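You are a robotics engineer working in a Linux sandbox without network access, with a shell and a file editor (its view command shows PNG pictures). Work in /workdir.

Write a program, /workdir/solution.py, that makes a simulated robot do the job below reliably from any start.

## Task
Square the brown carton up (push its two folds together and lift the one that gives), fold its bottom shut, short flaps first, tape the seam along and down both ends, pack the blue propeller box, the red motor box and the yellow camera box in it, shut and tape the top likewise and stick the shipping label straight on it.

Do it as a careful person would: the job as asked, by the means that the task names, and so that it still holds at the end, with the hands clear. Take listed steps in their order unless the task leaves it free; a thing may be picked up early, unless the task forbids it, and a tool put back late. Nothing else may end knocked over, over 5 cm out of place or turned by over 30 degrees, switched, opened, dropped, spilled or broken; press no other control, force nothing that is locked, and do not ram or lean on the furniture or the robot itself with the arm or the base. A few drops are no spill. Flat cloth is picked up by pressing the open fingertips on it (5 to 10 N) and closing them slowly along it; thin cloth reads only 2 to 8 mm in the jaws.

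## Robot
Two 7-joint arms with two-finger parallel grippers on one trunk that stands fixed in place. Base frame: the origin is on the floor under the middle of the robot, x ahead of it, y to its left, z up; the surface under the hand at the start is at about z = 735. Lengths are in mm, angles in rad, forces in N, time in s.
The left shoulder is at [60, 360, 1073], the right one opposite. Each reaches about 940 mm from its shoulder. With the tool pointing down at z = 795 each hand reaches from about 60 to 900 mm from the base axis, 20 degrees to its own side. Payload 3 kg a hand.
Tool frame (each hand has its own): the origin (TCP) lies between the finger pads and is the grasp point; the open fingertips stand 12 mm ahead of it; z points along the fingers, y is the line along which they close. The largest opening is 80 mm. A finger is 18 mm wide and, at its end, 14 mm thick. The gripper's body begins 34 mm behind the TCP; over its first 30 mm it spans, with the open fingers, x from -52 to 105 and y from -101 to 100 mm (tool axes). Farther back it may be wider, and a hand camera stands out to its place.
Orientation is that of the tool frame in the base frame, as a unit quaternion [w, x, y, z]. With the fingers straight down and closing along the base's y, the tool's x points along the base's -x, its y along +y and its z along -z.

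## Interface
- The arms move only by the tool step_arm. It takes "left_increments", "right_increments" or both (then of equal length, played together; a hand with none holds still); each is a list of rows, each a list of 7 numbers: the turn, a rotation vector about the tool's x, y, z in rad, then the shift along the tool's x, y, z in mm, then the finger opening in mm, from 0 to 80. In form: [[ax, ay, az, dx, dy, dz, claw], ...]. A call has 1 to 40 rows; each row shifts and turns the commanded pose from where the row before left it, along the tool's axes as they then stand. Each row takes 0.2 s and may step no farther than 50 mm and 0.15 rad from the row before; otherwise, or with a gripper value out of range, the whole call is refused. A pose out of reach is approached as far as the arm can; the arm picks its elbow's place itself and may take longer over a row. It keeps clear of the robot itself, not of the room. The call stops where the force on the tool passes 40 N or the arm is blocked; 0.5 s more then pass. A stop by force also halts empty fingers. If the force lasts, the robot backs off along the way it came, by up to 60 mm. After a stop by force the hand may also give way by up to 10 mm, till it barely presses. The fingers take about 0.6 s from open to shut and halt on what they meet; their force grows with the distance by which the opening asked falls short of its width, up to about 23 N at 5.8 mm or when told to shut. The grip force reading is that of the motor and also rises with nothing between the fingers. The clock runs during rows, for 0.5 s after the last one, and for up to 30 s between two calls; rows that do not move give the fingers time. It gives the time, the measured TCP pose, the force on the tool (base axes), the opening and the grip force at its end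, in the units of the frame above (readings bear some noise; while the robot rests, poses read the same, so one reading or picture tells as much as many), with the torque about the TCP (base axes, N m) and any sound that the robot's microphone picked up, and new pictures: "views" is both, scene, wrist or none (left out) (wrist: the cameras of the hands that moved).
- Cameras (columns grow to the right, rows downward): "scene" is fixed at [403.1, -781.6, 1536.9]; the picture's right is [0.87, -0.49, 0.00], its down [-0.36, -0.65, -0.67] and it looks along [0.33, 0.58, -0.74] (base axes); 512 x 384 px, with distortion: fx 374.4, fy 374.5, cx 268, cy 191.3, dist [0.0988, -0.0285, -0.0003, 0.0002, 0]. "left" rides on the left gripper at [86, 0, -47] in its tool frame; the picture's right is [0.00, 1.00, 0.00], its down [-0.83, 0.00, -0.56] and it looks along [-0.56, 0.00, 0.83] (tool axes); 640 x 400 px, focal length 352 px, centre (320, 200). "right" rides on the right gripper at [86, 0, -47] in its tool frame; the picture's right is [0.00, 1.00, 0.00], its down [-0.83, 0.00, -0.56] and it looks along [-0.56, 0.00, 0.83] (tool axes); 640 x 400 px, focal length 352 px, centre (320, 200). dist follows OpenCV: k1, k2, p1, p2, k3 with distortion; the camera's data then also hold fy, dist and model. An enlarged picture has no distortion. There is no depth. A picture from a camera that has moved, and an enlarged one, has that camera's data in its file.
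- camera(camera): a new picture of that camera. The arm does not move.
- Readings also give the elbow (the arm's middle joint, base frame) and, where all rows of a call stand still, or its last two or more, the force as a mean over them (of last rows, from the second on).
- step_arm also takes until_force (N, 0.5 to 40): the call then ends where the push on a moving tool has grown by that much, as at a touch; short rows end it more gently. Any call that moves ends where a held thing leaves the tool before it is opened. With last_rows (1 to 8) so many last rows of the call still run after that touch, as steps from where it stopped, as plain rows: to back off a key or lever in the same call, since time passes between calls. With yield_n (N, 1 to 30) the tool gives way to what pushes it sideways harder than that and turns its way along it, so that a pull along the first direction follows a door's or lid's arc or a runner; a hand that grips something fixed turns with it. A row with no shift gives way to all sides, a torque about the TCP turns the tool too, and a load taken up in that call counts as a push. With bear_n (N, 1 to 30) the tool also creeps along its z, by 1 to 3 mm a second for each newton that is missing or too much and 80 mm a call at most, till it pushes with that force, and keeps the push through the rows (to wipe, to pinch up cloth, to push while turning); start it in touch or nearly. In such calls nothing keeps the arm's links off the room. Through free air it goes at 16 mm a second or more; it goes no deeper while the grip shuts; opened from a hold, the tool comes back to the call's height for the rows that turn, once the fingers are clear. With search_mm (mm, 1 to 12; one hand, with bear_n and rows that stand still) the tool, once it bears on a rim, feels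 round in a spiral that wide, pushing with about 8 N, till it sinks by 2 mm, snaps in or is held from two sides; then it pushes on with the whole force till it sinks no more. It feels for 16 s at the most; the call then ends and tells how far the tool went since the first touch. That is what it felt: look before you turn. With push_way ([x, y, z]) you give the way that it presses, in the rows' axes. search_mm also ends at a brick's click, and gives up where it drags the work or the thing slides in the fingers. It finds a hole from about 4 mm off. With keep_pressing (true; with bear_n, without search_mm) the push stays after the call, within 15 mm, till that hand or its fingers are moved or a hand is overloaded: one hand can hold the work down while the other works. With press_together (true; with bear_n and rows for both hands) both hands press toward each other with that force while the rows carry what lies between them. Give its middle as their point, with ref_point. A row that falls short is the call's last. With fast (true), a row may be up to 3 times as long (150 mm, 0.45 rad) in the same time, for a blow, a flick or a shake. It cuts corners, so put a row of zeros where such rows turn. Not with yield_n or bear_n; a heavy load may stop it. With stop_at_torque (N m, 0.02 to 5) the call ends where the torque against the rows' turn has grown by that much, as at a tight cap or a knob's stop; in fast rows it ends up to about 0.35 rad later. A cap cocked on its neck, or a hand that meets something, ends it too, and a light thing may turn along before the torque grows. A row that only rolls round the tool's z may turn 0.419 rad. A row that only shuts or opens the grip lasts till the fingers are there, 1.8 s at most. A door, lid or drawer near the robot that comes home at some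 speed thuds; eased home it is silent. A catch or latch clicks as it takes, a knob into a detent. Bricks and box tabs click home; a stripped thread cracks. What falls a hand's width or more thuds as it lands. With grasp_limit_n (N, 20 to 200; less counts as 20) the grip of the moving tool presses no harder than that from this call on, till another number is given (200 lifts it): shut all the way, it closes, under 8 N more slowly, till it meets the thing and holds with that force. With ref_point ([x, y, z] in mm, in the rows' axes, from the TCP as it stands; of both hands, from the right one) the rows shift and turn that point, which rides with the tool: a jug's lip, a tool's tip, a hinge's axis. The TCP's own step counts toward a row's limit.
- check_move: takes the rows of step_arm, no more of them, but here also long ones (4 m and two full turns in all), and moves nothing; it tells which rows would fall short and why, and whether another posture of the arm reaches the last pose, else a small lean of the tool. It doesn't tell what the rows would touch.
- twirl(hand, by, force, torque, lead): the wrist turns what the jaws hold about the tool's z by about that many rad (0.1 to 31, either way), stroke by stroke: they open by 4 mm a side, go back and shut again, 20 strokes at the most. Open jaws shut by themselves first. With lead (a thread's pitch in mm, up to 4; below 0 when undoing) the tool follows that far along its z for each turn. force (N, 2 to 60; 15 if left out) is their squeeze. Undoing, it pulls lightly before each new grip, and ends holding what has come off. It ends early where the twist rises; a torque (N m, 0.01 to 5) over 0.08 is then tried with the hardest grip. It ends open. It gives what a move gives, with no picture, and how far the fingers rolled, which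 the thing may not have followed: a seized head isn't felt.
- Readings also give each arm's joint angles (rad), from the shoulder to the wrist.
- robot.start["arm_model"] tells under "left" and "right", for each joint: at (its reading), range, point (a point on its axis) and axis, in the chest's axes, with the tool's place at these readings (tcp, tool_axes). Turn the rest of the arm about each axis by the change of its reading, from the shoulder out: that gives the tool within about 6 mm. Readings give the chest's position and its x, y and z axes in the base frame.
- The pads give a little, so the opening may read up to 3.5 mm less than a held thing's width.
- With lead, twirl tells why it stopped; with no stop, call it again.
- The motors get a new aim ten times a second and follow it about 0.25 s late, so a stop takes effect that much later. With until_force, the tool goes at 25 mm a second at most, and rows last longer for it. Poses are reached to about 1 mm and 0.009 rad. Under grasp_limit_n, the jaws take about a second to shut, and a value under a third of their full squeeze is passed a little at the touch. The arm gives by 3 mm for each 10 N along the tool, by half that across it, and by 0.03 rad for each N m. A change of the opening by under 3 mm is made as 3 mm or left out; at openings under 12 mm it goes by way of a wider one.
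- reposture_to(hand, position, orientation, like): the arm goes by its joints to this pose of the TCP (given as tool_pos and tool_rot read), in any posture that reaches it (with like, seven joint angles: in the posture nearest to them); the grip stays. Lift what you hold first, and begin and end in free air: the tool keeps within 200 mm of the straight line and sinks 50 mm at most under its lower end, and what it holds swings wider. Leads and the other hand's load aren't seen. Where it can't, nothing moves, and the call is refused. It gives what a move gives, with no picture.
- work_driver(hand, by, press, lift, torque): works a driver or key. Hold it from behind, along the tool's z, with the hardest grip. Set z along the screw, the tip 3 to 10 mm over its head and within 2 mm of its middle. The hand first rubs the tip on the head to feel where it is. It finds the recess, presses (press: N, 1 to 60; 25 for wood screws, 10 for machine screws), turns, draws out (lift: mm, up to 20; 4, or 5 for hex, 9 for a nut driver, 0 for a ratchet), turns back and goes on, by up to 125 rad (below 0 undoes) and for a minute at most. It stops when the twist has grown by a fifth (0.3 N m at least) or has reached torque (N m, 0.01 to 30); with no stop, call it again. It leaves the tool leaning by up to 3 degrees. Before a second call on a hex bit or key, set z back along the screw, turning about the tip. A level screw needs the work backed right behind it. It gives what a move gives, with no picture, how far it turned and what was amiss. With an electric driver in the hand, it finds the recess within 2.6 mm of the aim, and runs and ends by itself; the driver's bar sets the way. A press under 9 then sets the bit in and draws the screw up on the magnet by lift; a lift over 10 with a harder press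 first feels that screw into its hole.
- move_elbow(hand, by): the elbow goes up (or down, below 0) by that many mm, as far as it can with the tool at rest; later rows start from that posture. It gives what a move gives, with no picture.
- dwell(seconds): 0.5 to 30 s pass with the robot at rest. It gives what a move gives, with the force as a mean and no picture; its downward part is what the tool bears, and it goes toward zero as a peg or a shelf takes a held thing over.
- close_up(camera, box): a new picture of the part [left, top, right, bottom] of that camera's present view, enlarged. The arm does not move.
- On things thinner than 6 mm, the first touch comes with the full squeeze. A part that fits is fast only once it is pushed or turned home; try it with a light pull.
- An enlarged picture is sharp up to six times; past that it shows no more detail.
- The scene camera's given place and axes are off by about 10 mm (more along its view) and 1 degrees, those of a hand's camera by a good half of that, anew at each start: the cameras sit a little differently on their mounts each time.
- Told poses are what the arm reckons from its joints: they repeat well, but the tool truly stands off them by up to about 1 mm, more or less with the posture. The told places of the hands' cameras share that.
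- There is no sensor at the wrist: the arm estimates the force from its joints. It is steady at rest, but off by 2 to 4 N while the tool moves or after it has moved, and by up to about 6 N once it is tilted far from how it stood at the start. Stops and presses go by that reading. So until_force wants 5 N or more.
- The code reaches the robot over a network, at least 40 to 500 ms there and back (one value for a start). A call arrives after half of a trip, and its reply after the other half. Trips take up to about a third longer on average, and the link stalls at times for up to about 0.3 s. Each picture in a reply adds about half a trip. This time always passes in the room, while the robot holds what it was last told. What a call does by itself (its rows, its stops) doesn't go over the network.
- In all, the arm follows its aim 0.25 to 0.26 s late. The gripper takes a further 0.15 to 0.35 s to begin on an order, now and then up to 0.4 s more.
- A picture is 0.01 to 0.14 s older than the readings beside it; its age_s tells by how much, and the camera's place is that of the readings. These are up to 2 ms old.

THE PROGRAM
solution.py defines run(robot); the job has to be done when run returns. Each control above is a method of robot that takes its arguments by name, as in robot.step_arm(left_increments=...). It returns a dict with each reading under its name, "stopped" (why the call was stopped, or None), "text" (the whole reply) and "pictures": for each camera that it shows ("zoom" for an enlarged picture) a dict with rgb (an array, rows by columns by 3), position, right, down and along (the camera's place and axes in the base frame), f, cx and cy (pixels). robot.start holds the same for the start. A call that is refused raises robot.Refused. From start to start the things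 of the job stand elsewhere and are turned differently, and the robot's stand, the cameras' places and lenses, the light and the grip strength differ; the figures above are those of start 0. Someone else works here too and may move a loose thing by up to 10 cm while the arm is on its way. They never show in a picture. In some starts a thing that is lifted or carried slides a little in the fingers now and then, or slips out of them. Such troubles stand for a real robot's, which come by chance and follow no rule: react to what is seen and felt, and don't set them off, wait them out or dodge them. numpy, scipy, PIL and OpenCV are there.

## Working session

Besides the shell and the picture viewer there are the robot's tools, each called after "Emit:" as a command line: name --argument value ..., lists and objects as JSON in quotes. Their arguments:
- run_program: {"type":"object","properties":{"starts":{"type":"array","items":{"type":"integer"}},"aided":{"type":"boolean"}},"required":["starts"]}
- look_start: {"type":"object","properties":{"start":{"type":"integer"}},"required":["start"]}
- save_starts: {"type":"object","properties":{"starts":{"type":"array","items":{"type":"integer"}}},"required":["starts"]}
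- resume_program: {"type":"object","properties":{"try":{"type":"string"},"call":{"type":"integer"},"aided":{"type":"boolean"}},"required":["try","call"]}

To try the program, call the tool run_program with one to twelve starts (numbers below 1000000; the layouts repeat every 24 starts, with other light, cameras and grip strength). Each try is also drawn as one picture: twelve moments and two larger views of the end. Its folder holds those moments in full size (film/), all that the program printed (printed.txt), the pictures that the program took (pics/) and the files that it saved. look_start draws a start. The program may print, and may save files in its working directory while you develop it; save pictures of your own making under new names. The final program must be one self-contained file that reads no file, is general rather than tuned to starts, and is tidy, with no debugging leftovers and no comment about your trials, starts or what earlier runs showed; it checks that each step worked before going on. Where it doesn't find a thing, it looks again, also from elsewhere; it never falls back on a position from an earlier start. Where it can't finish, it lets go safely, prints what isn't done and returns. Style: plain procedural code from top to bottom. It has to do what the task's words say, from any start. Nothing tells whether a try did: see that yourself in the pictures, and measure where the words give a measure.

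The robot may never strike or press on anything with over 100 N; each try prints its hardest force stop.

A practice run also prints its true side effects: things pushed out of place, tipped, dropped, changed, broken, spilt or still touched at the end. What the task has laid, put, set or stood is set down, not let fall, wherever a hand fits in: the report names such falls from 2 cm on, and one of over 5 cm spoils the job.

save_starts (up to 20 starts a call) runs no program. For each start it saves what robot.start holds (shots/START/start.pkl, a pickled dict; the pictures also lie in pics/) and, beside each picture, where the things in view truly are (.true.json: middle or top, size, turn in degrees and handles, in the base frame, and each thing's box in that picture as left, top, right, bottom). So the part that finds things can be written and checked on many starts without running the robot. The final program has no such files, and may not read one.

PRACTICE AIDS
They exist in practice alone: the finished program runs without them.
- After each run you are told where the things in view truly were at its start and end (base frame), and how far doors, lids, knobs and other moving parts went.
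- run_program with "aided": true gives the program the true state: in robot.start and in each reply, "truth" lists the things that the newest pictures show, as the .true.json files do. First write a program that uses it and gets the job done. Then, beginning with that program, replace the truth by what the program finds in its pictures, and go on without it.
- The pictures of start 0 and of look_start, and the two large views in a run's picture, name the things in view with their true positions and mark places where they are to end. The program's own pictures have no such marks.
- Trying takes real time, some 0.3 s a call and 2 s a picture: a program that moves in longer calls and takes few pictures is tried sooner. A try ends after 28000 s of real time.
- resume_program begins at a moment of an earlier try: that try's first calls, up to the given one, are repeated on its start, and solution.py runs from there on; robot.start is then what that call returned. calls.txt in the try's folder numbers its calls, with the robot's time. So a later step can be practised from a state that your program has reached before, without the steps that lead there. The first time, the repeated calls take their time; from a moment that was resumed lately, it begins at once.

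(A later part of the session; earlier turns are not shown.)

View /workdir/v/a.png

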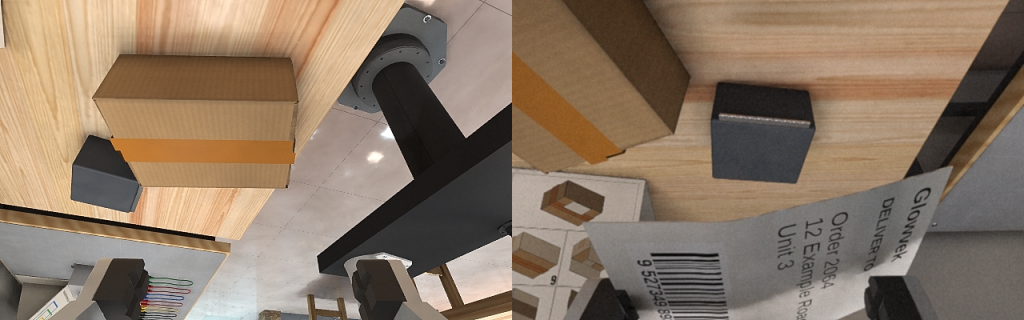

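```bash
cd /workdir; wc src/*; cat src/1core.py
```

```text
  248  1146  8832 src/1core.py
  137   944  7357 src/2see.py
  280  1897 13543 src/3find.py
  253  1648 12232 src/4boxes.py
  158  1057  7410 src/5carton.py
  220  1466 10749 src/6seal.py
  136   827  6262 src/7pack.py
   95   517  4075 src/8label.py
   59   133  1502 src/9run.py
  151   627  8525 src/dev.py
 1737 10262 80487 total
"""Erect a carton, pack three boxes in it, tape it shut and label it.

Lengths are in mm and angles in degrees. A pose is (position, rotation matrix), and a waypoint
is a pose with an optional finger opening. A place on the table is (x, y, yaw).
"""
from contextlib import suppress
from types import SimpleNamespace

import cv2
import numpy as np
from scipy.optimize import least_squares
from scipy.spatial.transform import Rotation

X, Y, Z = np.eye(3)
HANDS = ('left', 'right')
SHOULDER = {'left': np.array([60., 360., 1073.]), 'right': np.array([60., -360., 1073.])}
TABLE = 735.
SAFE = 1090.            # a fingertip at this height clears everything on the table

S = SimpleNamespace()   # the robot, its last readings and what is known of the scene


class Trouble(Exception):
    """A step did not work."""


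class OutOfReach(Trouble):
    """An arm could not follow its path."""


class Blocked(Trouble):
    """A move ran into something."""


class Slipped(Trouble):
    """What a hand held has left it."""


# ---------------------------------------------------------------- geometry

def vec(*values):
    return np.array(values, float)


def unit(v):
    return np.asarray(v, float) / np.linalg.norm(v)


def sin(angle):
    return np.sin(np.radians(angle))


def cos(angle):
    return np.cos(np.radians(angle))


def wrap(angle, period=360):
    return (angle + period / 2) % period - period / 2


def bearing(v):
    return np.degrees(np.arctan2(v[1], v[0]))


def rot(axis, angle):
    return Rotation.from_rotvec(unit(axis) * np.radians(angle)).as_matrix()


def frame(z, x):
    """The tool's orientation with its fingers along z and its camera side toward x."""
    z = unit(z)
    x = unit(x - z * (x @ z))
    return np.column_stack([x, np.cross(z, x), z])


DOWN = frame(-Z, -X)


def pointing(azimuth, pitch, roll=0):
    """The hand points toward the azimuth and down by the pitch; unrolled, its camera is on top."""
    return rot(Z, azimuth) @ rot(Y, pitch) @ rot(X, roll) @ frame(X, Z)


def axes(place, z=TABLE):
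    """The origin, forward axis and left axis of a place."""
    return vec(place[0], place[1], z), rot(Z, place[2]) @ X, rot(Z, place[2]) @ Y


def shifted(waypoint, by):
    return (waypoint[0] + by, *waypoint[1:])


def back_off(waypoint, distance):
    return shifted(waypoint, -waypoint[1][:, 2] * distance)


def touching(point, normal, R):
    """The waypoint at which the shut fingertips just touch a surface, their middle over this point."""
    return point + normal * (np.abs(normal @ R) @ vec(9, 14, 0)) - R[:, 2] * 12, R, 0


# ---------------------------------------------------------------- motion

def pose(hand):
    w, x, y, z = S.now[hand + '_tool_rot']
    return vec(*S.now[hand + '_tool_pos']), Rotation.from_quat([x, y, z, w]).as_matrix()


def force(hand):
    return vec(*S.now[hand + '_contact_force'])


def width(hand):
    return S.now[hand + '_grip_width']


def heard(sound):
    return sound in S.sounds


def move(step=45, turn=8, **options):
    """Take the hands named in the options through their waypoints, side by side."""
    paths = {hand: options.pop(hand) for hand in HANDS if hand in options}
    rows = {hand: [] for hand in paths}
    for i in range(max(map(len, paths.values()))):
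        goals = {hand: path[min(i, len(path) - 1)] for hand, path in paths.items()}
        turns = {hand: Rotation.from_matrix(S.aim[hand][1].T @ goals[hand][1]).as_rotvec() for hand in paths}
        count = int(np.ceil(max(max(np.linalg.norm(goals[hand][0] - S.aim[hand][0]) / step,
                                    np.degrees(np.linalg.norm(turns[hand])) / turn, 1) for hand in paths)))
        for hand, goal in goals.items():
            p, R = S.aim[hand]
            if len(goal) > 2:
                S.claw[hand] = goal[2]
            for k in range(count):
                now = R @ Rotation.from_rotvec(turns[hand] * k / count).as_matrix()
                row = [*turns[hand] / count, *now.T @ (goal[0] - p) / count, S.claw[hand]]
                rows[hand].append([float(v) for v in row])
            S.aim[hand] = goal[:2]
    S.sounds = ''
    for i in range(0, max(map(len, rows.values())), 40):
        S.now = S.robot.step_arm(**{hand + '_increments': r[i:i + 40] for hand, r in rows.items()}, **options)
        S.sounds += ' '.join(line for line in S.now['text'].split('\n') if line.startswith('heard'))
        if S.now['stopped'] or 'short' in S.now['text']:
            for hand in paths:
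                S.aim[hand] = pose(hand)
            if 'left the tool' in S.now['text']:
                raise Slipped('a thing slipped out of the fingers')
            if 'until_force' in options and S.now['stopped']:
                return True
            if S.now['stopped']:
                raise Blocked('a hand ran into something')
            raise OutOfReach('a pose is out of reach')
    return False


def go(hand, *waypoints, **options):
    return move(**{hand: waypoints}, **options)


def grip(hand, opening, **options):
    """Set the fingers, give them time, and tell how wide they stand."""
    go(hand, *[(*S.aim[hand], opening)] * 3, **options)
    return width(hand)


def lean_and_spin(R):
    """Split an orientation into a lean from straight down and a spin about the vertical."""
    axis = np.cross(-Z, R[:, 2])
    lean = axis / max(np.linalg.norm(axis), 1e-9) * np.arccos(np.clip(-R[2, 2], -1, 1))
    return lean, bearing(Rotation.from_rotvec(-lean).as_matrix() @ R @ DOWN.T @ X)


def swing(hand, start, goal):
    """Waypoints from one pose to another that turn the wrist the way its last joint allows."""
    side = 1 if hand == 'left' else -1
    ends = []
    for p, R in (start[:2], goal[:2]):
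        lean, spin = lean_and_spin(R)
        middle = bearing(p - 207 * R[:, 2] - SHOULDER[hand]) - 45 * side
        ends.append(vec(*p, *lean, middle + wrap(spin - middle)))
    change = ends[1] - ends[0]
    count = int(max(abs(change[6]) / 24, np.linalg.norm(change[3:6]) / .4)) + 1
    steps = [ends[0] + change * k / count for k in range(1, count + 1)]
    return [(s[:3], Rotation.from_rotvec(s[3:6]).as_matrix() @ rot(Z, s[6]) @ DOWN, *goal[2:]) for s in steps]


def route(hand, goal, over):
    """Waypoints up to the height 'over', across and down to the goal."""
    p, R = S.aim[hand]
    up, across = (vec(*p[:2], max(p[2], over)), R), (vec(*goal[0][:2], max(goal[0][2], over)), *goal[1:])
    return [up, *swing(hand, up, across), goal]


# Joint angles near which the left arm has room for each way of holding the hand.
POSTURES = {'down': [.4, .4, 0, 1.9, 0, 1, .6], 'level': [.9, .8, 0, 2.1, -2.3, 1.4, -.2],
            'edgewise': [.1, .1, .1, 2.3, -1.8, .4, .4], 'across': [.6, .7, -.1, 1.7, 1.4, .9, 1],
            'across, rolled': [.9, .5, -.3, 1.9, 1.9, .7, -2.1]}
REST = {'left': (vec(420, 300, SAFE), DOWN, 80), 'right': (vec(520, -520, SAFE), DOWN, 80)}


def reposture(goal, like, hand='left'):
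    """Rise to the goal's height and take an arm there by its joints."""
    p, R = S.aim[hand]
    go(hand, (vec(*p[:2], max(p[2], goal[0][2])), R, *goal[2:]))
    x, y, z, w = Rotation.from_matrix(goal[1]).as_quat()
    S.now = S.robot.reposture_to(hand=hand, position=[float(v) for v in goal[0]],
                                 orientation=[float(v) for v in (w, x, y, z)], like=[float(v) for v in like])
    S.aim[hand] = pose(hand)
    if S.now['stopped']:
        raise Trouble('a change of posture ended early: ' + S.now['stopped'])


def unwound(hand):
    """The joint angles that undo a shoulder which has turned the long way round, or None if it has not."""
    q = S.now[hand + '_joint angles']
    if q[1] < 0 and abs(q[0]) > 1.7:
        return [q[0] - np.pi * np.sign(q[0]), -q[1], q[2] - np.pi * np.sign(q[2]), *q[3:]]


def travel(over=SAFE, **goals):
    """Bring hands through free air to their goals."""
    routes = {hand: route(hand, goal, over) for hand, goal in goals.items()}
    longest = max(map(len, routes.values()))
    try:
        move(**{hand: r[:-1] + r[-2:-1] * (longest - len(r)) + r[-1:] for hand, r in routes.items()})
    except OutOfReach:
        if not any(map(unwound, goals)):
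            raise
    for hand, goal in goals.items():
        like = unwound(hand)
        if like:
            go(hand, *route(hand, REST[hand][:2], over))
            reposture(shifted(routes[hand][-2], Z * 45), like, hand)
        if np.linalg.norm(pose(hand)[0] - goal[0]) > 1.6:
            S.aim[hand] = pose(hand)
            go(hand, goal)


def rest(*hands):
    travel(**{hand: REST[hand] for hand in hands})


def begin(robot):
    S.robot, S.now, S.sounds, S.gun_home, S.erect = robot, robot.start, '', None, False
    S.aim = {hand: pose(hand) for hand in HANDS}
    S.claw = {hand: 80 for hand in HANDS}
    S.mount = {hand: np.zeros(6) for hand in HANDS}
```

```bash
cd /workdir; cat src/2see.py src/3find.py
```

```text
# ---------------------------------------------------------------- pictures

def photograph(hand):
    picture = S.robot.camera(camera=hand)['pictures'][hand]
    return dict(picture, hand=hand, opening=width(hand))


def camera(picture, mount=None):
    """The place and axes of the camera, corrected for how it sits on its mount."""
    mount = S.mount[picture['hand']] if mount is None else mount
    R = np.column_stack([picture['right'], picture['down'], picture['along']])
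    return picture['position'] + R @ mount[:3], R @ Rotation.from_rotvec(np.radians(mount[3:])).as_matrix()


def project(picture, points):
    """Pixel columns and rows of points in the base frame."""
    p, R = camera(picture)
    q = (points - p) @ R
    return q[..., :2] / np.maximum(q[..., 2:], 1e-3) * picture['f'] + vec(picture['cx'] - .5, picture['cy'] - .5)


def on_plane(picture, pixels, z, mount=None):
    """The points at height z that these pixels show."""
    p, R = camera(picture, mount)
    flat = (pixels - vec(picture['cx'] - .5, picture['cy'] - .5)) / picture['f']
    rays = np.concatenate([flat, np.ones_like(flat[..., :1])], -1) @ R.T
    return p + rays * ((z - p[2]) / rays[..., 2:])


def sample(image, pixels):
    """Values of an image between its pixels."""
    flat = pixels.reshape(-1, 2).astype(np.float32)
    padded = np.concatenate([flat, np.zeros((-len(flat) % 1000, 2), np.float32)]).reshape(-1, 1000, 2)
    values = cv2.remap(image, padded, None, cv2.INTER_LINEAR, borderMode=cv2.BORDER_REPLICATE)
    return values.reshape(-1, *image.shape[2:])[:len(flat)].reshape(*pixels.shape[:-1], *image.shape[2:])


def in_view(picture, pixels):
    """Which pixels lie in the picture and are not covered by the camera's own fingers."""
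    u, v = pixels[..., 0], pixels[..., 1]
    rows, columns = picture['rgb'].shape[:2]
    aside = np.abs(u - picture['cx']) - 3.6 * picture['opening'] / 2
    finger = (v > 280) & (aside > -25) & (aside < 90 + (v - 280))
    return (u > 2) & (v > 2) & (u < columns - 3) & (v < rows - 3) & ~finger


def grid(xs, ys, z):
    return np.stack(np.broadcast_arrays(xs[:, None], ys[None, :], z), -1)


def fingertip_marks(pictures):
    """For each open fingertip, the row of its top edge and the column of its inner side; they are dark in every view."""
    light = np.log(np.max([cv2.GaussianBlur(p['rgb'].astype(np.float32).max(2), (0, 0), .8) for p in pictures], 0) + 20)
    marks, middle = [], light.shape[1] // 2
    for side in (-1, 1):
        half = light[240:, middle:] if side > 0 else light[240:, middle - 1::-1]
        dark = (half < (np.percentile(half, 4) + np.median(half[:, :80])) / 2).astype(np.uint8)
        _, patches, stats, _ = cv2.connectedComponentsWithStats(cv2.morphologyEx(dark, cv2.MORPH_OPEN, np.ones((9, 9))))
        pad = patches == 1 + np.argmax(stats[1:, cv2.CC_STAT_AREA])
        top = np.argmax(pad.sum(1) > 15)
        inner = np.argmax(pad[top:top + 45].sum(0) > 5)
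        fall = np.maximum(-np.diff(half[top - 4:top + 5, inner + 16:inner + 36].mean(1)), 1e-6) ** 2
        marks += [240 + top + np.average(np.arange(-3., 5), weights=fall), middle - .5 + side * inner]
    return vec(*marks)


# Those marks in the camera's axes.
FINGERTIPS = np.array([(-46, 32.5, 92), (-40, 38, 99.2), (46, 32.5, 92), (40, 38, 99.2)])


def table_matches(pictures):
    """For pairs of pictures, the pixels at which both show the same spots of the table's grain.

    With each spot goes a matrix that weighs an error by how well the grain pins it down in that direction.
    """
    size, half, search = 1.25, 14, 14
    floor = grid(np.arange(S.edge, S.edge + 430, size), np.arange(-880, S.end, size), TABLE)
    local = (floor - axes(S.carton)[0]) @ rot(Z, S.carton[2]) + Y * 85
    bare = (np.abs(local[..., 0]) > 150) | (np.abs(local[..., 1]) > 215)
    maps = []
    for picture in pictures:
        pixels = project(picture, floor)
        grey = np.log(sample(cv2.GaussianBlur(picture['rgb'].astype(np.float32).mean(2), (0, 0), .7), pixels) + 20)
        seen = cv2.erode((in_view(picture, pixels) & bare).astype(np.uint8), np.ones((2 * half + 1,) * 2), borderValue=0)
        inside = cv2.erode(in_view(picture, pixels).astype(np.uint8), np.ones((2 * (half + search) + 1,) * 2), borderValue=0)
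        maps.append((cv2.GaussianBlur(grey, (0, 0), .8) - cv2.GaussianBlur(grey, (0, 0), 4), seen, inside))
    pairs = []
    for i, j in zip(*np.triu_indices(len(pictures), 1)):
        (a, seen, _), (b, _, inside) = maps[i], maps[j]
        corners = cv2.goodFeaturesToTrack(np.clip(a, -.03, .03), 250, .002, 12, mask=seen & inside, blockSize=15)
        spots, weights = [], []
        for c, r in [] if corners is None else corners[:, 0].astype(int):
            reach = half + search
            match = cv2.matchTemplate(b[r - reach:r + reach + 1, c - reach:c + reach + 1],
                                      a[r - half:r + half + 1, c - half:c + half + 1], cv2.TM_CCOEFF_NORMED)
            m, n = np.unravel_index(match.argmax(), match.shape)
            if match.max() > .6 and 0 < min(m, n) and max(m, n) < 2 * search:
                top = match[m - 1:m + 2, n - 1:n + 2].astype(float)
                skew = np.diff(np.diff(top[::2, ::2], axis=0))[0, 0] / 4
                curve = -np.array([[np.diff(top[:, 1], 2)[0], skew], [skew, np.diff(top[1], 2)[0]]])
                sharpness, ways = np.linalg.eigh(curve)
                if sharpness[0] > 0:
                    peak = np.linalg.solve(curve, vec(top[2, 1] - top[0, 1], top[1, 2] - top[1, 0]) / 2)
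                    spots.append([floor[r, c], floor[r, c] + size * vec(*vec(m, n) - search + peak, 0)])
                    weights.append(np.sqrt(sharpness / sharpness[1])[:, None] * ways.T)
        if spots:
            ends = [(pictures[k], project(pictures[k], np.array(spots)[:, end])) for end, k in enumerate((i, j))]
            pairs.append((ends, np.array(weights)))
    return pairs


def calibrate(views):
    """Find how the cameras sit on their mounts, from their own fingertips and from the table's grain."""
    pairs = table_matches(views['left'] + views['right'])
    marks = {hand: fingertip_marks(views[hand]) for hand in HANDS}

    def misfit(mounts):
        mount = dict(zip(HANDS, mounts.reshape(2, 6)))
        gaps = []
        for ends, weights in pairs:
            first, second = (on_plane(p, pixels, TABLE, mount[p['hand']])[:, :2] for p, pixels in ends)
            gaps.append(np.einsum('nij,nj->ni', weights, first - second))
        for hand, m in mount.items():
            p, q = views[hand][0], (FINGERTIPS - m[:3]) @ Rotation.from_rotvec(np.radians(m[3:])).as_matrix()
            pixels = q[:, :2] / q[:, 2:] * p['f'] + vec(p['cx'] - .5, p['cy'] - .5)
            off = pixels[(0, 1, 2, 3), (1, 0, 1, 0)] - marks[hand]
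            gaps += [np.outer([off[0] + off[2], 2 * off[1], 2 * off[3], 3 * (off[0] - off[2])], (.06, 0))]
        return np.concatenate(gaps)

    mounts = np.zeros(12)
    for scale in (8, 5, 3, 2, 1.5, 1, 1, .7, .7):
        weights = 1 / (1 + np.sum(misfit(mounts) ** 2, 1, keepdims=True) / scale ** 2)
        weights[-8:] *= 40
        mounts = least_squares(lambda m: np.append(misfit(m) * weights, m * np.tile([.2] * 3 + [2] * 3, 2)),
                               mounts, max_nfev=3).x
    S.mount = dict(zip(HANDS, mounts.reshape(2, 6)))

# ---------------------------------------------------------------- finding things

def shades(picture):
    return np.log(picture['rgb'].astype(np.float32) + 20)


def colour_mask(picture, colour):
    red, green, blue = cv2.split(cv2.GaussianBlur(shades(picture), (0, 0), 1))
    mask = {'blue': (blue - red > .2) & (blue - green > .08),
            'red': (red - green > .4) & (red - green > 2.2 * (green - blue)),
            'yellow': (green - blue > .5) & (green - blue > 2.6 * (red - green)),
            'white': (red - blue < .16) & (blue > np.percentile(red, 90) - .3)}[colour]
    return mask.astype(np.uint8)


def blobs(picture, mask, z):
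    """Outlines of a mask's patches, largest first, with their middles and areas at height z."""
    mask = cv2.morphologyEx(mask, cv2.MORPH_CLOSE, np.ones((5, 5)))
    found = []
    for contour in cv2.findContours(mask, cv2.RETR_EXTERNAL, cv2.CHAIN_APPROX_SIMPLE)[0]:
        hull = cv2.convexHull(contour)[:, 0]
        if cv2.contourArea(contour) > 60:
            points = on_plane(picture, hull.astype(float), z)[:, :2].astype(np.float32)
            found.append((hull, vec(*cv2.minAreaRect(points)[0]), cv2.contourArea(points)))
    return sorted(found, key=lambda blob: -blob[2])


def filled(picture, hulls):
    image = np.zeros(picture['rgb'].shape[:2], np.float32)
    for hull in hulls:
        cv2.fillConvexPoly(image, hull, 1)
    return image


def overlap(picture, patch, place, *parts):
    """How well a patch of the picture agrees with the outline of a model's parts at a place, from 0 to 1."""
    corners = [project(picture, placed(place[None], np.array([edge[0] for edge in part]))[0]) for part in parts]
    model = filled(picture, [cv2.convexHull(c.round().astype(np.int32)) for c in corners])
    seen = in_view(picture, np.dstack(np.indices(patch.shape)[::-1]))
    return (model * patch)[seen].sum() / (np.maximum(model, patch)[seen].sum() + 1)


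def loop(points):
    return [(vec(*a), vec(*b)) for a, b in zip(points, [*points[1:], points[0]])]


def rectangle(x0, x1, y0, y1, z):
    return loop([(x0, y0, z), (x1, y0, z), (x1, y1, z), (x0, y1, z)])


def cuboid(x0, x1, y0, y1, z0, z1):
    """The edges of a block; each names the outward normals of the faces that it bounds."""
    edges = rectangle(x0, x1, y0, y1, z1)
    normals = [-Y, X, Y, -X]
    for k, (a, b) in enumerate(rectangle(x0, x1, y0, y1, z0)):
        edges += [(a, b, normals[k]), (a, a + Z * (z1 - z0), normals[k], normals[k - 1])]
    return edges


def placed(places, points):
    """Points of a model at each of the places."""
    c, s = cos(places[:, 2:]), sin(places[:, 2:])
    x, y, z = points.T
    return np.stack(np.broadcast_arrays(places[:, :1] + c * x - s * y, places[:, 1:2] + s * x + c * y, z), -1)


def fit(picture, image, edges, guess, span, turn, contrast=.2, unseen=0):
    """The place near the guess where a model's edges best match an image's, and the share that match.

    An edge out of view is rated 'unseen', on a scale from 0 for no match to 1 for a perfect one.
    """
    starts = np.array([edge[0] for edge in edges])
    ends = np.array([edge[1] for edge in edges])
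    lengths = np.linalg.norm(ends - starts, axis=1)
    counts = np.ceil(lengths * 110 / lengths.sum()).astype(int)
    which = np.repeat(np.arange(len(edges)), counts)
    along = np.concatenate([(np.arange(n) + .5) / n for n in counts])[:, None]
    points = starts[which] * (1 - along) + ends[which] * along
    ahead = points + (ends - starts)[which] / lengths[which, None]
    faces = np.array([[*edge[2:], Z, Z][:2] if len(edge) != 3 else [edge[2]] * 2 for edge in edges])[which]
    eye = camera(picture)[0]
    pixel = np.linalg.norm(placed(vec(*guess)[None], points)[0].mean(0) - eye) / picture['f']
    radius = np.linalg.norm(points[:, :2], axis=1).max()

    def rate(places, slopes):
        world = placed(places, points)
        pixels = project(picture, world)
        run = project(picture, placed(places, ahead)) - pixels
        run /= np.linalg.norm(run, axis=-1, keepdims=True) + 1e-9
        gx, gy = (sample(slope, pixels).reshape(*pixels.shape[:2], -1) for slope in slopes)
        across = np.sqrt(np.mean((gy * run[..., :1] - gx * run[..., 1:]) ** 2, -1))
        lengthwise = np.sqrt(np.mean((gx * run[..., :1] + gy * run[..., 1:]) ** 2, -1))
        normals = [placed(places * Z, faces[:, k]) for k in (0, 1)]
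        facing = np.maximum(*[((eye - world) * n).sum(-1) for n in normals]) > 0
        match = across / (across + contrast) - .6 * lengthwise / (lengthwise + contrast)
        match = np.where(in_view(picture, pixels), match, unseen) * facing
        return match.sum(1) / facing.sum(1), (match > .25).sum(1) / facing.sum(1)

    def lattice(reach, step):
        return np.arange(-np.ceil(reach / step), np.ceil(reach / step) + 1) * step

    step = max(span / 14, 2 * pixel)
    offsets = np.meshgrid(lattice(span, step), lattice(span, step), lattice(turn, np.degrees(1.5 * step / radius)))
    best = (guess + np.stack(offsets, -1).reshape(-1, 3))[:, None]
    around = np.stack(np.meshgrid(*[[0, -1, 1]] * 3), -1).reshape(-1, 3) * vec(1, 1, np.degrees(1 / radius))
    while step > pixel / 8:
        blur = max(.6 * step / pixel, 1)
        smooth = cv2.GaussianBlur(image, (0, 0), blur)
        slopes = [cv2.Sobel(smooth, -1, *order) * blur * .31 for order in ((1, 0), (0, 1))]
        if best.shape[1] == 1:
            scores = np.concatenate([rate(part, slopes)[0] for part in np.array_split(best[:, 0], len(best) // 2000 + 1)])
            best = best[np.argsort(-scores)[:40], 0]
        step /= 2
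        for _ in range(2):
            tries = best[:, None] + around * step
            scores = rate(tries.reshape(-1, 3), slopes)[0].reshape(len(best), -1)
            best = tries[np.arange(len(best)), scores.argmax(1)]
        best = best[np.argsort(-scores.max(1))[:max(len(best) // 2, 3)]]
    return best[0], rate(best[:1], slopes)[1][0]


def table_rim(picture, points):
    """How far the light falls across each of the rows of points, in the median."""
    pixels = project(picture, points)
    light = np.where(in_view(picture, pixels), sample(shades(picture)[..., 0], pixels), np.nan)
    return np.median(np.nan_to_num(light[:-8] - light[8:]), axis=1)


def find_table(from_above, from_front):
    """The x of the table's front edge and the y of its left end."""
    xs, ys = np.arange(from_above['position'][0], 350, -1.), np.arange(200, 600.)
    edge = xs[4 + table_rim(from_above, grid(xs, np.arange(-50, 280, 5.), TABLE)).argmax()]
    fall = table_rim(from_front, grid(np.arange(edge + 20, edge + 230, 5.), ys, TABLE).swapaxes(0, 1))
    return edge, ys[4 + np.argmax(fall > .7 * fall.max())]


BOXES = {'blue': (140, 40, 30), 'red': (85, 45, 35), 'yellow': (60, 45, 35)}


def find_box(picture, colour):
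    """The place of a box on the table and its length, width and height as it lies."""
    a, b, c = BOXES[colour]
    for hull, middle, area in blobs(picture, colour_mask(picture, colour), TABLE + c / 2):
        whole = in_view(picture, hull).all()
        if middle[0] > S.edge - 20 and -330 < middle[1] < S.end + 10 and .6 * b * (c if whole else a) < area < 4 * a * b:
            patch, results = filled(picture, [hull]), []
            image, span = np.dstack([shades(picture), patch]), 14 if whole else 14 + a / 4
            for size in ((a, b, c), (a, c, b), (b, c, a)):
                edges = cuboid(-size[0] / 2, size[0] / 2, -size[1] / 2, size[1] / 2, TABLE, TABLE + size[2])
                place = fit(picture, image, edges, vec(*middle, 0), span, 90, unseen=.3)[0]
                results.append((overlap(picture, patch, place, edges), place, size))
                if results[0][0] > .88:
                    break
            agreement, place, size = max(results, key=lambda result: result[0] + .06 * (result[2][2] == c))
            S.q = [round(float(r[0]), 2) for r in results]
            if agreement > .75:
                return place, size


HANDLE = cuboid(-152.5, -26, -27, -8, 749.5, 778.5)
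HUB = loop([(34 + 36 * cos(a), 10.5 + 36 * sin(a), 790) for a in range(0, 360, 20)])


def find_gun(picture):
    """The place of the tape gun, from its red handle and hub."""
    parts = [blob for blob in blobs(picture, colour_mask(picture, 'red'), 780) if blob[1][1] < -300 and blob[2] > 1200][:2]
    if len(parts) == 2:
        lengths = [max(cv2.minAreaRect(on_plane(picture, p[0] * 1., 780)[:, :2].astype(np.float32))[1]) for p in parts]
        hub, handle = (parts[k][1] for k in np.argsort(lengths))
        yaw = bearing(hub - handle) - 12
        guess = vec(*hub - rot(Z, yaw)[:2, :2] @ vec(34, 10.5), yaw)
        place, share = fit(picture, filled(picture, [part[0] for part in parts]), HANDLE + HUB, guess, 20, 12)
        S.q = share
        if share > .45:
            return place


def confirm_gun(picture):
    """Whether a picture from close by shows the tape gun where it was seen before."""
    parts = [blob[0] for blob in blobs(picture, colour_mask(picture, 'red'), 780) if blob[2] > 300]
    patch = filled(picture, parts)
    place = fit(picture, patch, HANDLE + HUB, S.gun, 10, 4, unseen=.3)[0]
    S.q = overlap(picture, patch, place, HANDLE, HUB)
    return S.q > .7 and np.linalg.norm(place[:2] - S.gun[:2]) < 9


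LABEL = rectangle(-57, 57, -38, 38, 810)


def find_label(picture):
    """The place of the label on its feeder; its forward axis points from the free end to the feeder."""
    for hull, middle, area in blobs(picture, colour_mask(picture, 'white'), 810):
        if S.edge + 80 < middle[0] < S.edge + 520 and -250 < middle[1] < S.end and 4000 < area < 13000:
            place, share = fit(picture, shades(picture), LABEL, vec(*middle, 0), 25, 60, contrast=.4)
            S.q = share
            if share > .6:
                return place


# The flat carton, about the middle of its lower long wall: bottom flaps toward -x, left fold at +y.
FLAT = (loop([(-133, 117, 742.5), (133, 117, 742.5), (133, -48, 748.5), (137, -48, 749), (137, -287, 749),
              (-137, -287, 749), (-137, -48, 749), (-133, -48, 748.5)])
        + [(vec(s * 51, -48, 747), vec(s * 133, -48, 747)) for s in (-1, 1)])
# The squared carton on its side, in the same axes.
ROOF = rectangle(-136, 136, -120, 120, 911)
BOTTOM, TOP = 924, 840      # the height of the shut face when the bottom is up and when the top is up


def racked(edges, top):
    """The short flaps lock the carton 2.3 degrees short of square; turning it over mirrors the slant."""
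    slant = .04 if top == BOTTOM else -.04
    return [(*(end + X * end[1] * slant for end in edge[:2]), *edge[2:]) for edge in edges]


def shut_edges(top):
    walls = cuboid(-123, 123, -88, 88, TABLE, top - 4)[4:]
    return racked(rectangle(-120, 120, -87.5, 87.5, top) + walls + [(vec(-118, 0, top), vec(118, 0, top))], top)


def standing_edges(top, spread, short_flaps_up=False):
    """The carton on end with its upper long flaps open, spread outward by an angle."""
    hinge, out, up = top - 1, 86.5 + 86 * sin(spread), top - 1 + 86 * cos(spread)
    edges = cuboid(-123, 123, -88, 88, TABLE, hinge - 2)[4:]
    for s in (-1, 1):
        edges += loop([(-118, s * 86.5, hinge), (-118, s * out, up), (118, s * out, up), (118, s * 86.5, hinge)])[:3]
        if short_flaps_up:
            edges += loop([(s * 121.5, y, top + z) for y, z in ((-83, -1), (-83, 81), (83, 81), (83, -1))])[:3]
        else:
            edges += [(vec(s * 122, -85, hinge - 2), vec(s * 122, 85, hinge - 2))]
    return racked(edges, top)


SPREAD = 49     # how far the long top flaps lean outward during packing
OPEN = standing_edges(TOP, SPREAD, True)


def find_carton(picture, edges, guess, span=40, turn=12, least=.45):
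    place, share = fit(picture, shades(picture), edges, guess, span, turn)
    S.q = share
    if share > least:
        return place


def find_rack(picture, roof):
    """How many mm the lying carton's roof stands to the left of its floor, from the slant of its mouth."""
    middle, ahead, left = axes(roof, 910)
    light, racks = shades(picture).mean(2), np.arange(-40, 40, .5)
    down, across = np.linspace(.08, .92, 60)[:, None, None], np.arange(113, 131, .5)[:, None]

    def sharpness(rack, side):
        points = middle - ahead * 133 + left * side * across - (Z * 173 + left * rack) * down
        return np.sum(np.diff(sample(light, project(picture, points)).mean(0)) ** 2)

    return racks[np.argmax([sharpness(rack, -1) * sharpness(rack, 1) for rack in racks])]


def viewpoint(target, distance, spin=0, lean=0):
    """The pose from which a hand's camera sees the target a little above the middle of its picture."""
    R = rot(Z, spin) @ rot(Y, -lean) @ DOWN
    return target - R @ (vec(86, 0, -47) + distance * vec(-.49, 0, .87)), R, 80


def around(target, distance, spins=(0, -35, 35), lean=0):
    """Viewpoints on a target from several sides, and then from higher up."""
    return [viewpoint(target, distance * far, spin, lean) for far in (1, 1.3) for spin in spins]


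def seek(hand, what, finder, views, here=False):
    """Look for a thing from one viewpoint after another, if so asked beginning where the hand is."""
    for view in [None] * here + views:
        if view is not None:
            try:
                travel(over=min(SAFE, max(view[0][2], S.clear)), **{hand: view})
            except OutOfReach:
                pass
        found = finder(photograph(hand))
        if found is not None:
            return found
    raise Trouble(what + ' was not found')
```

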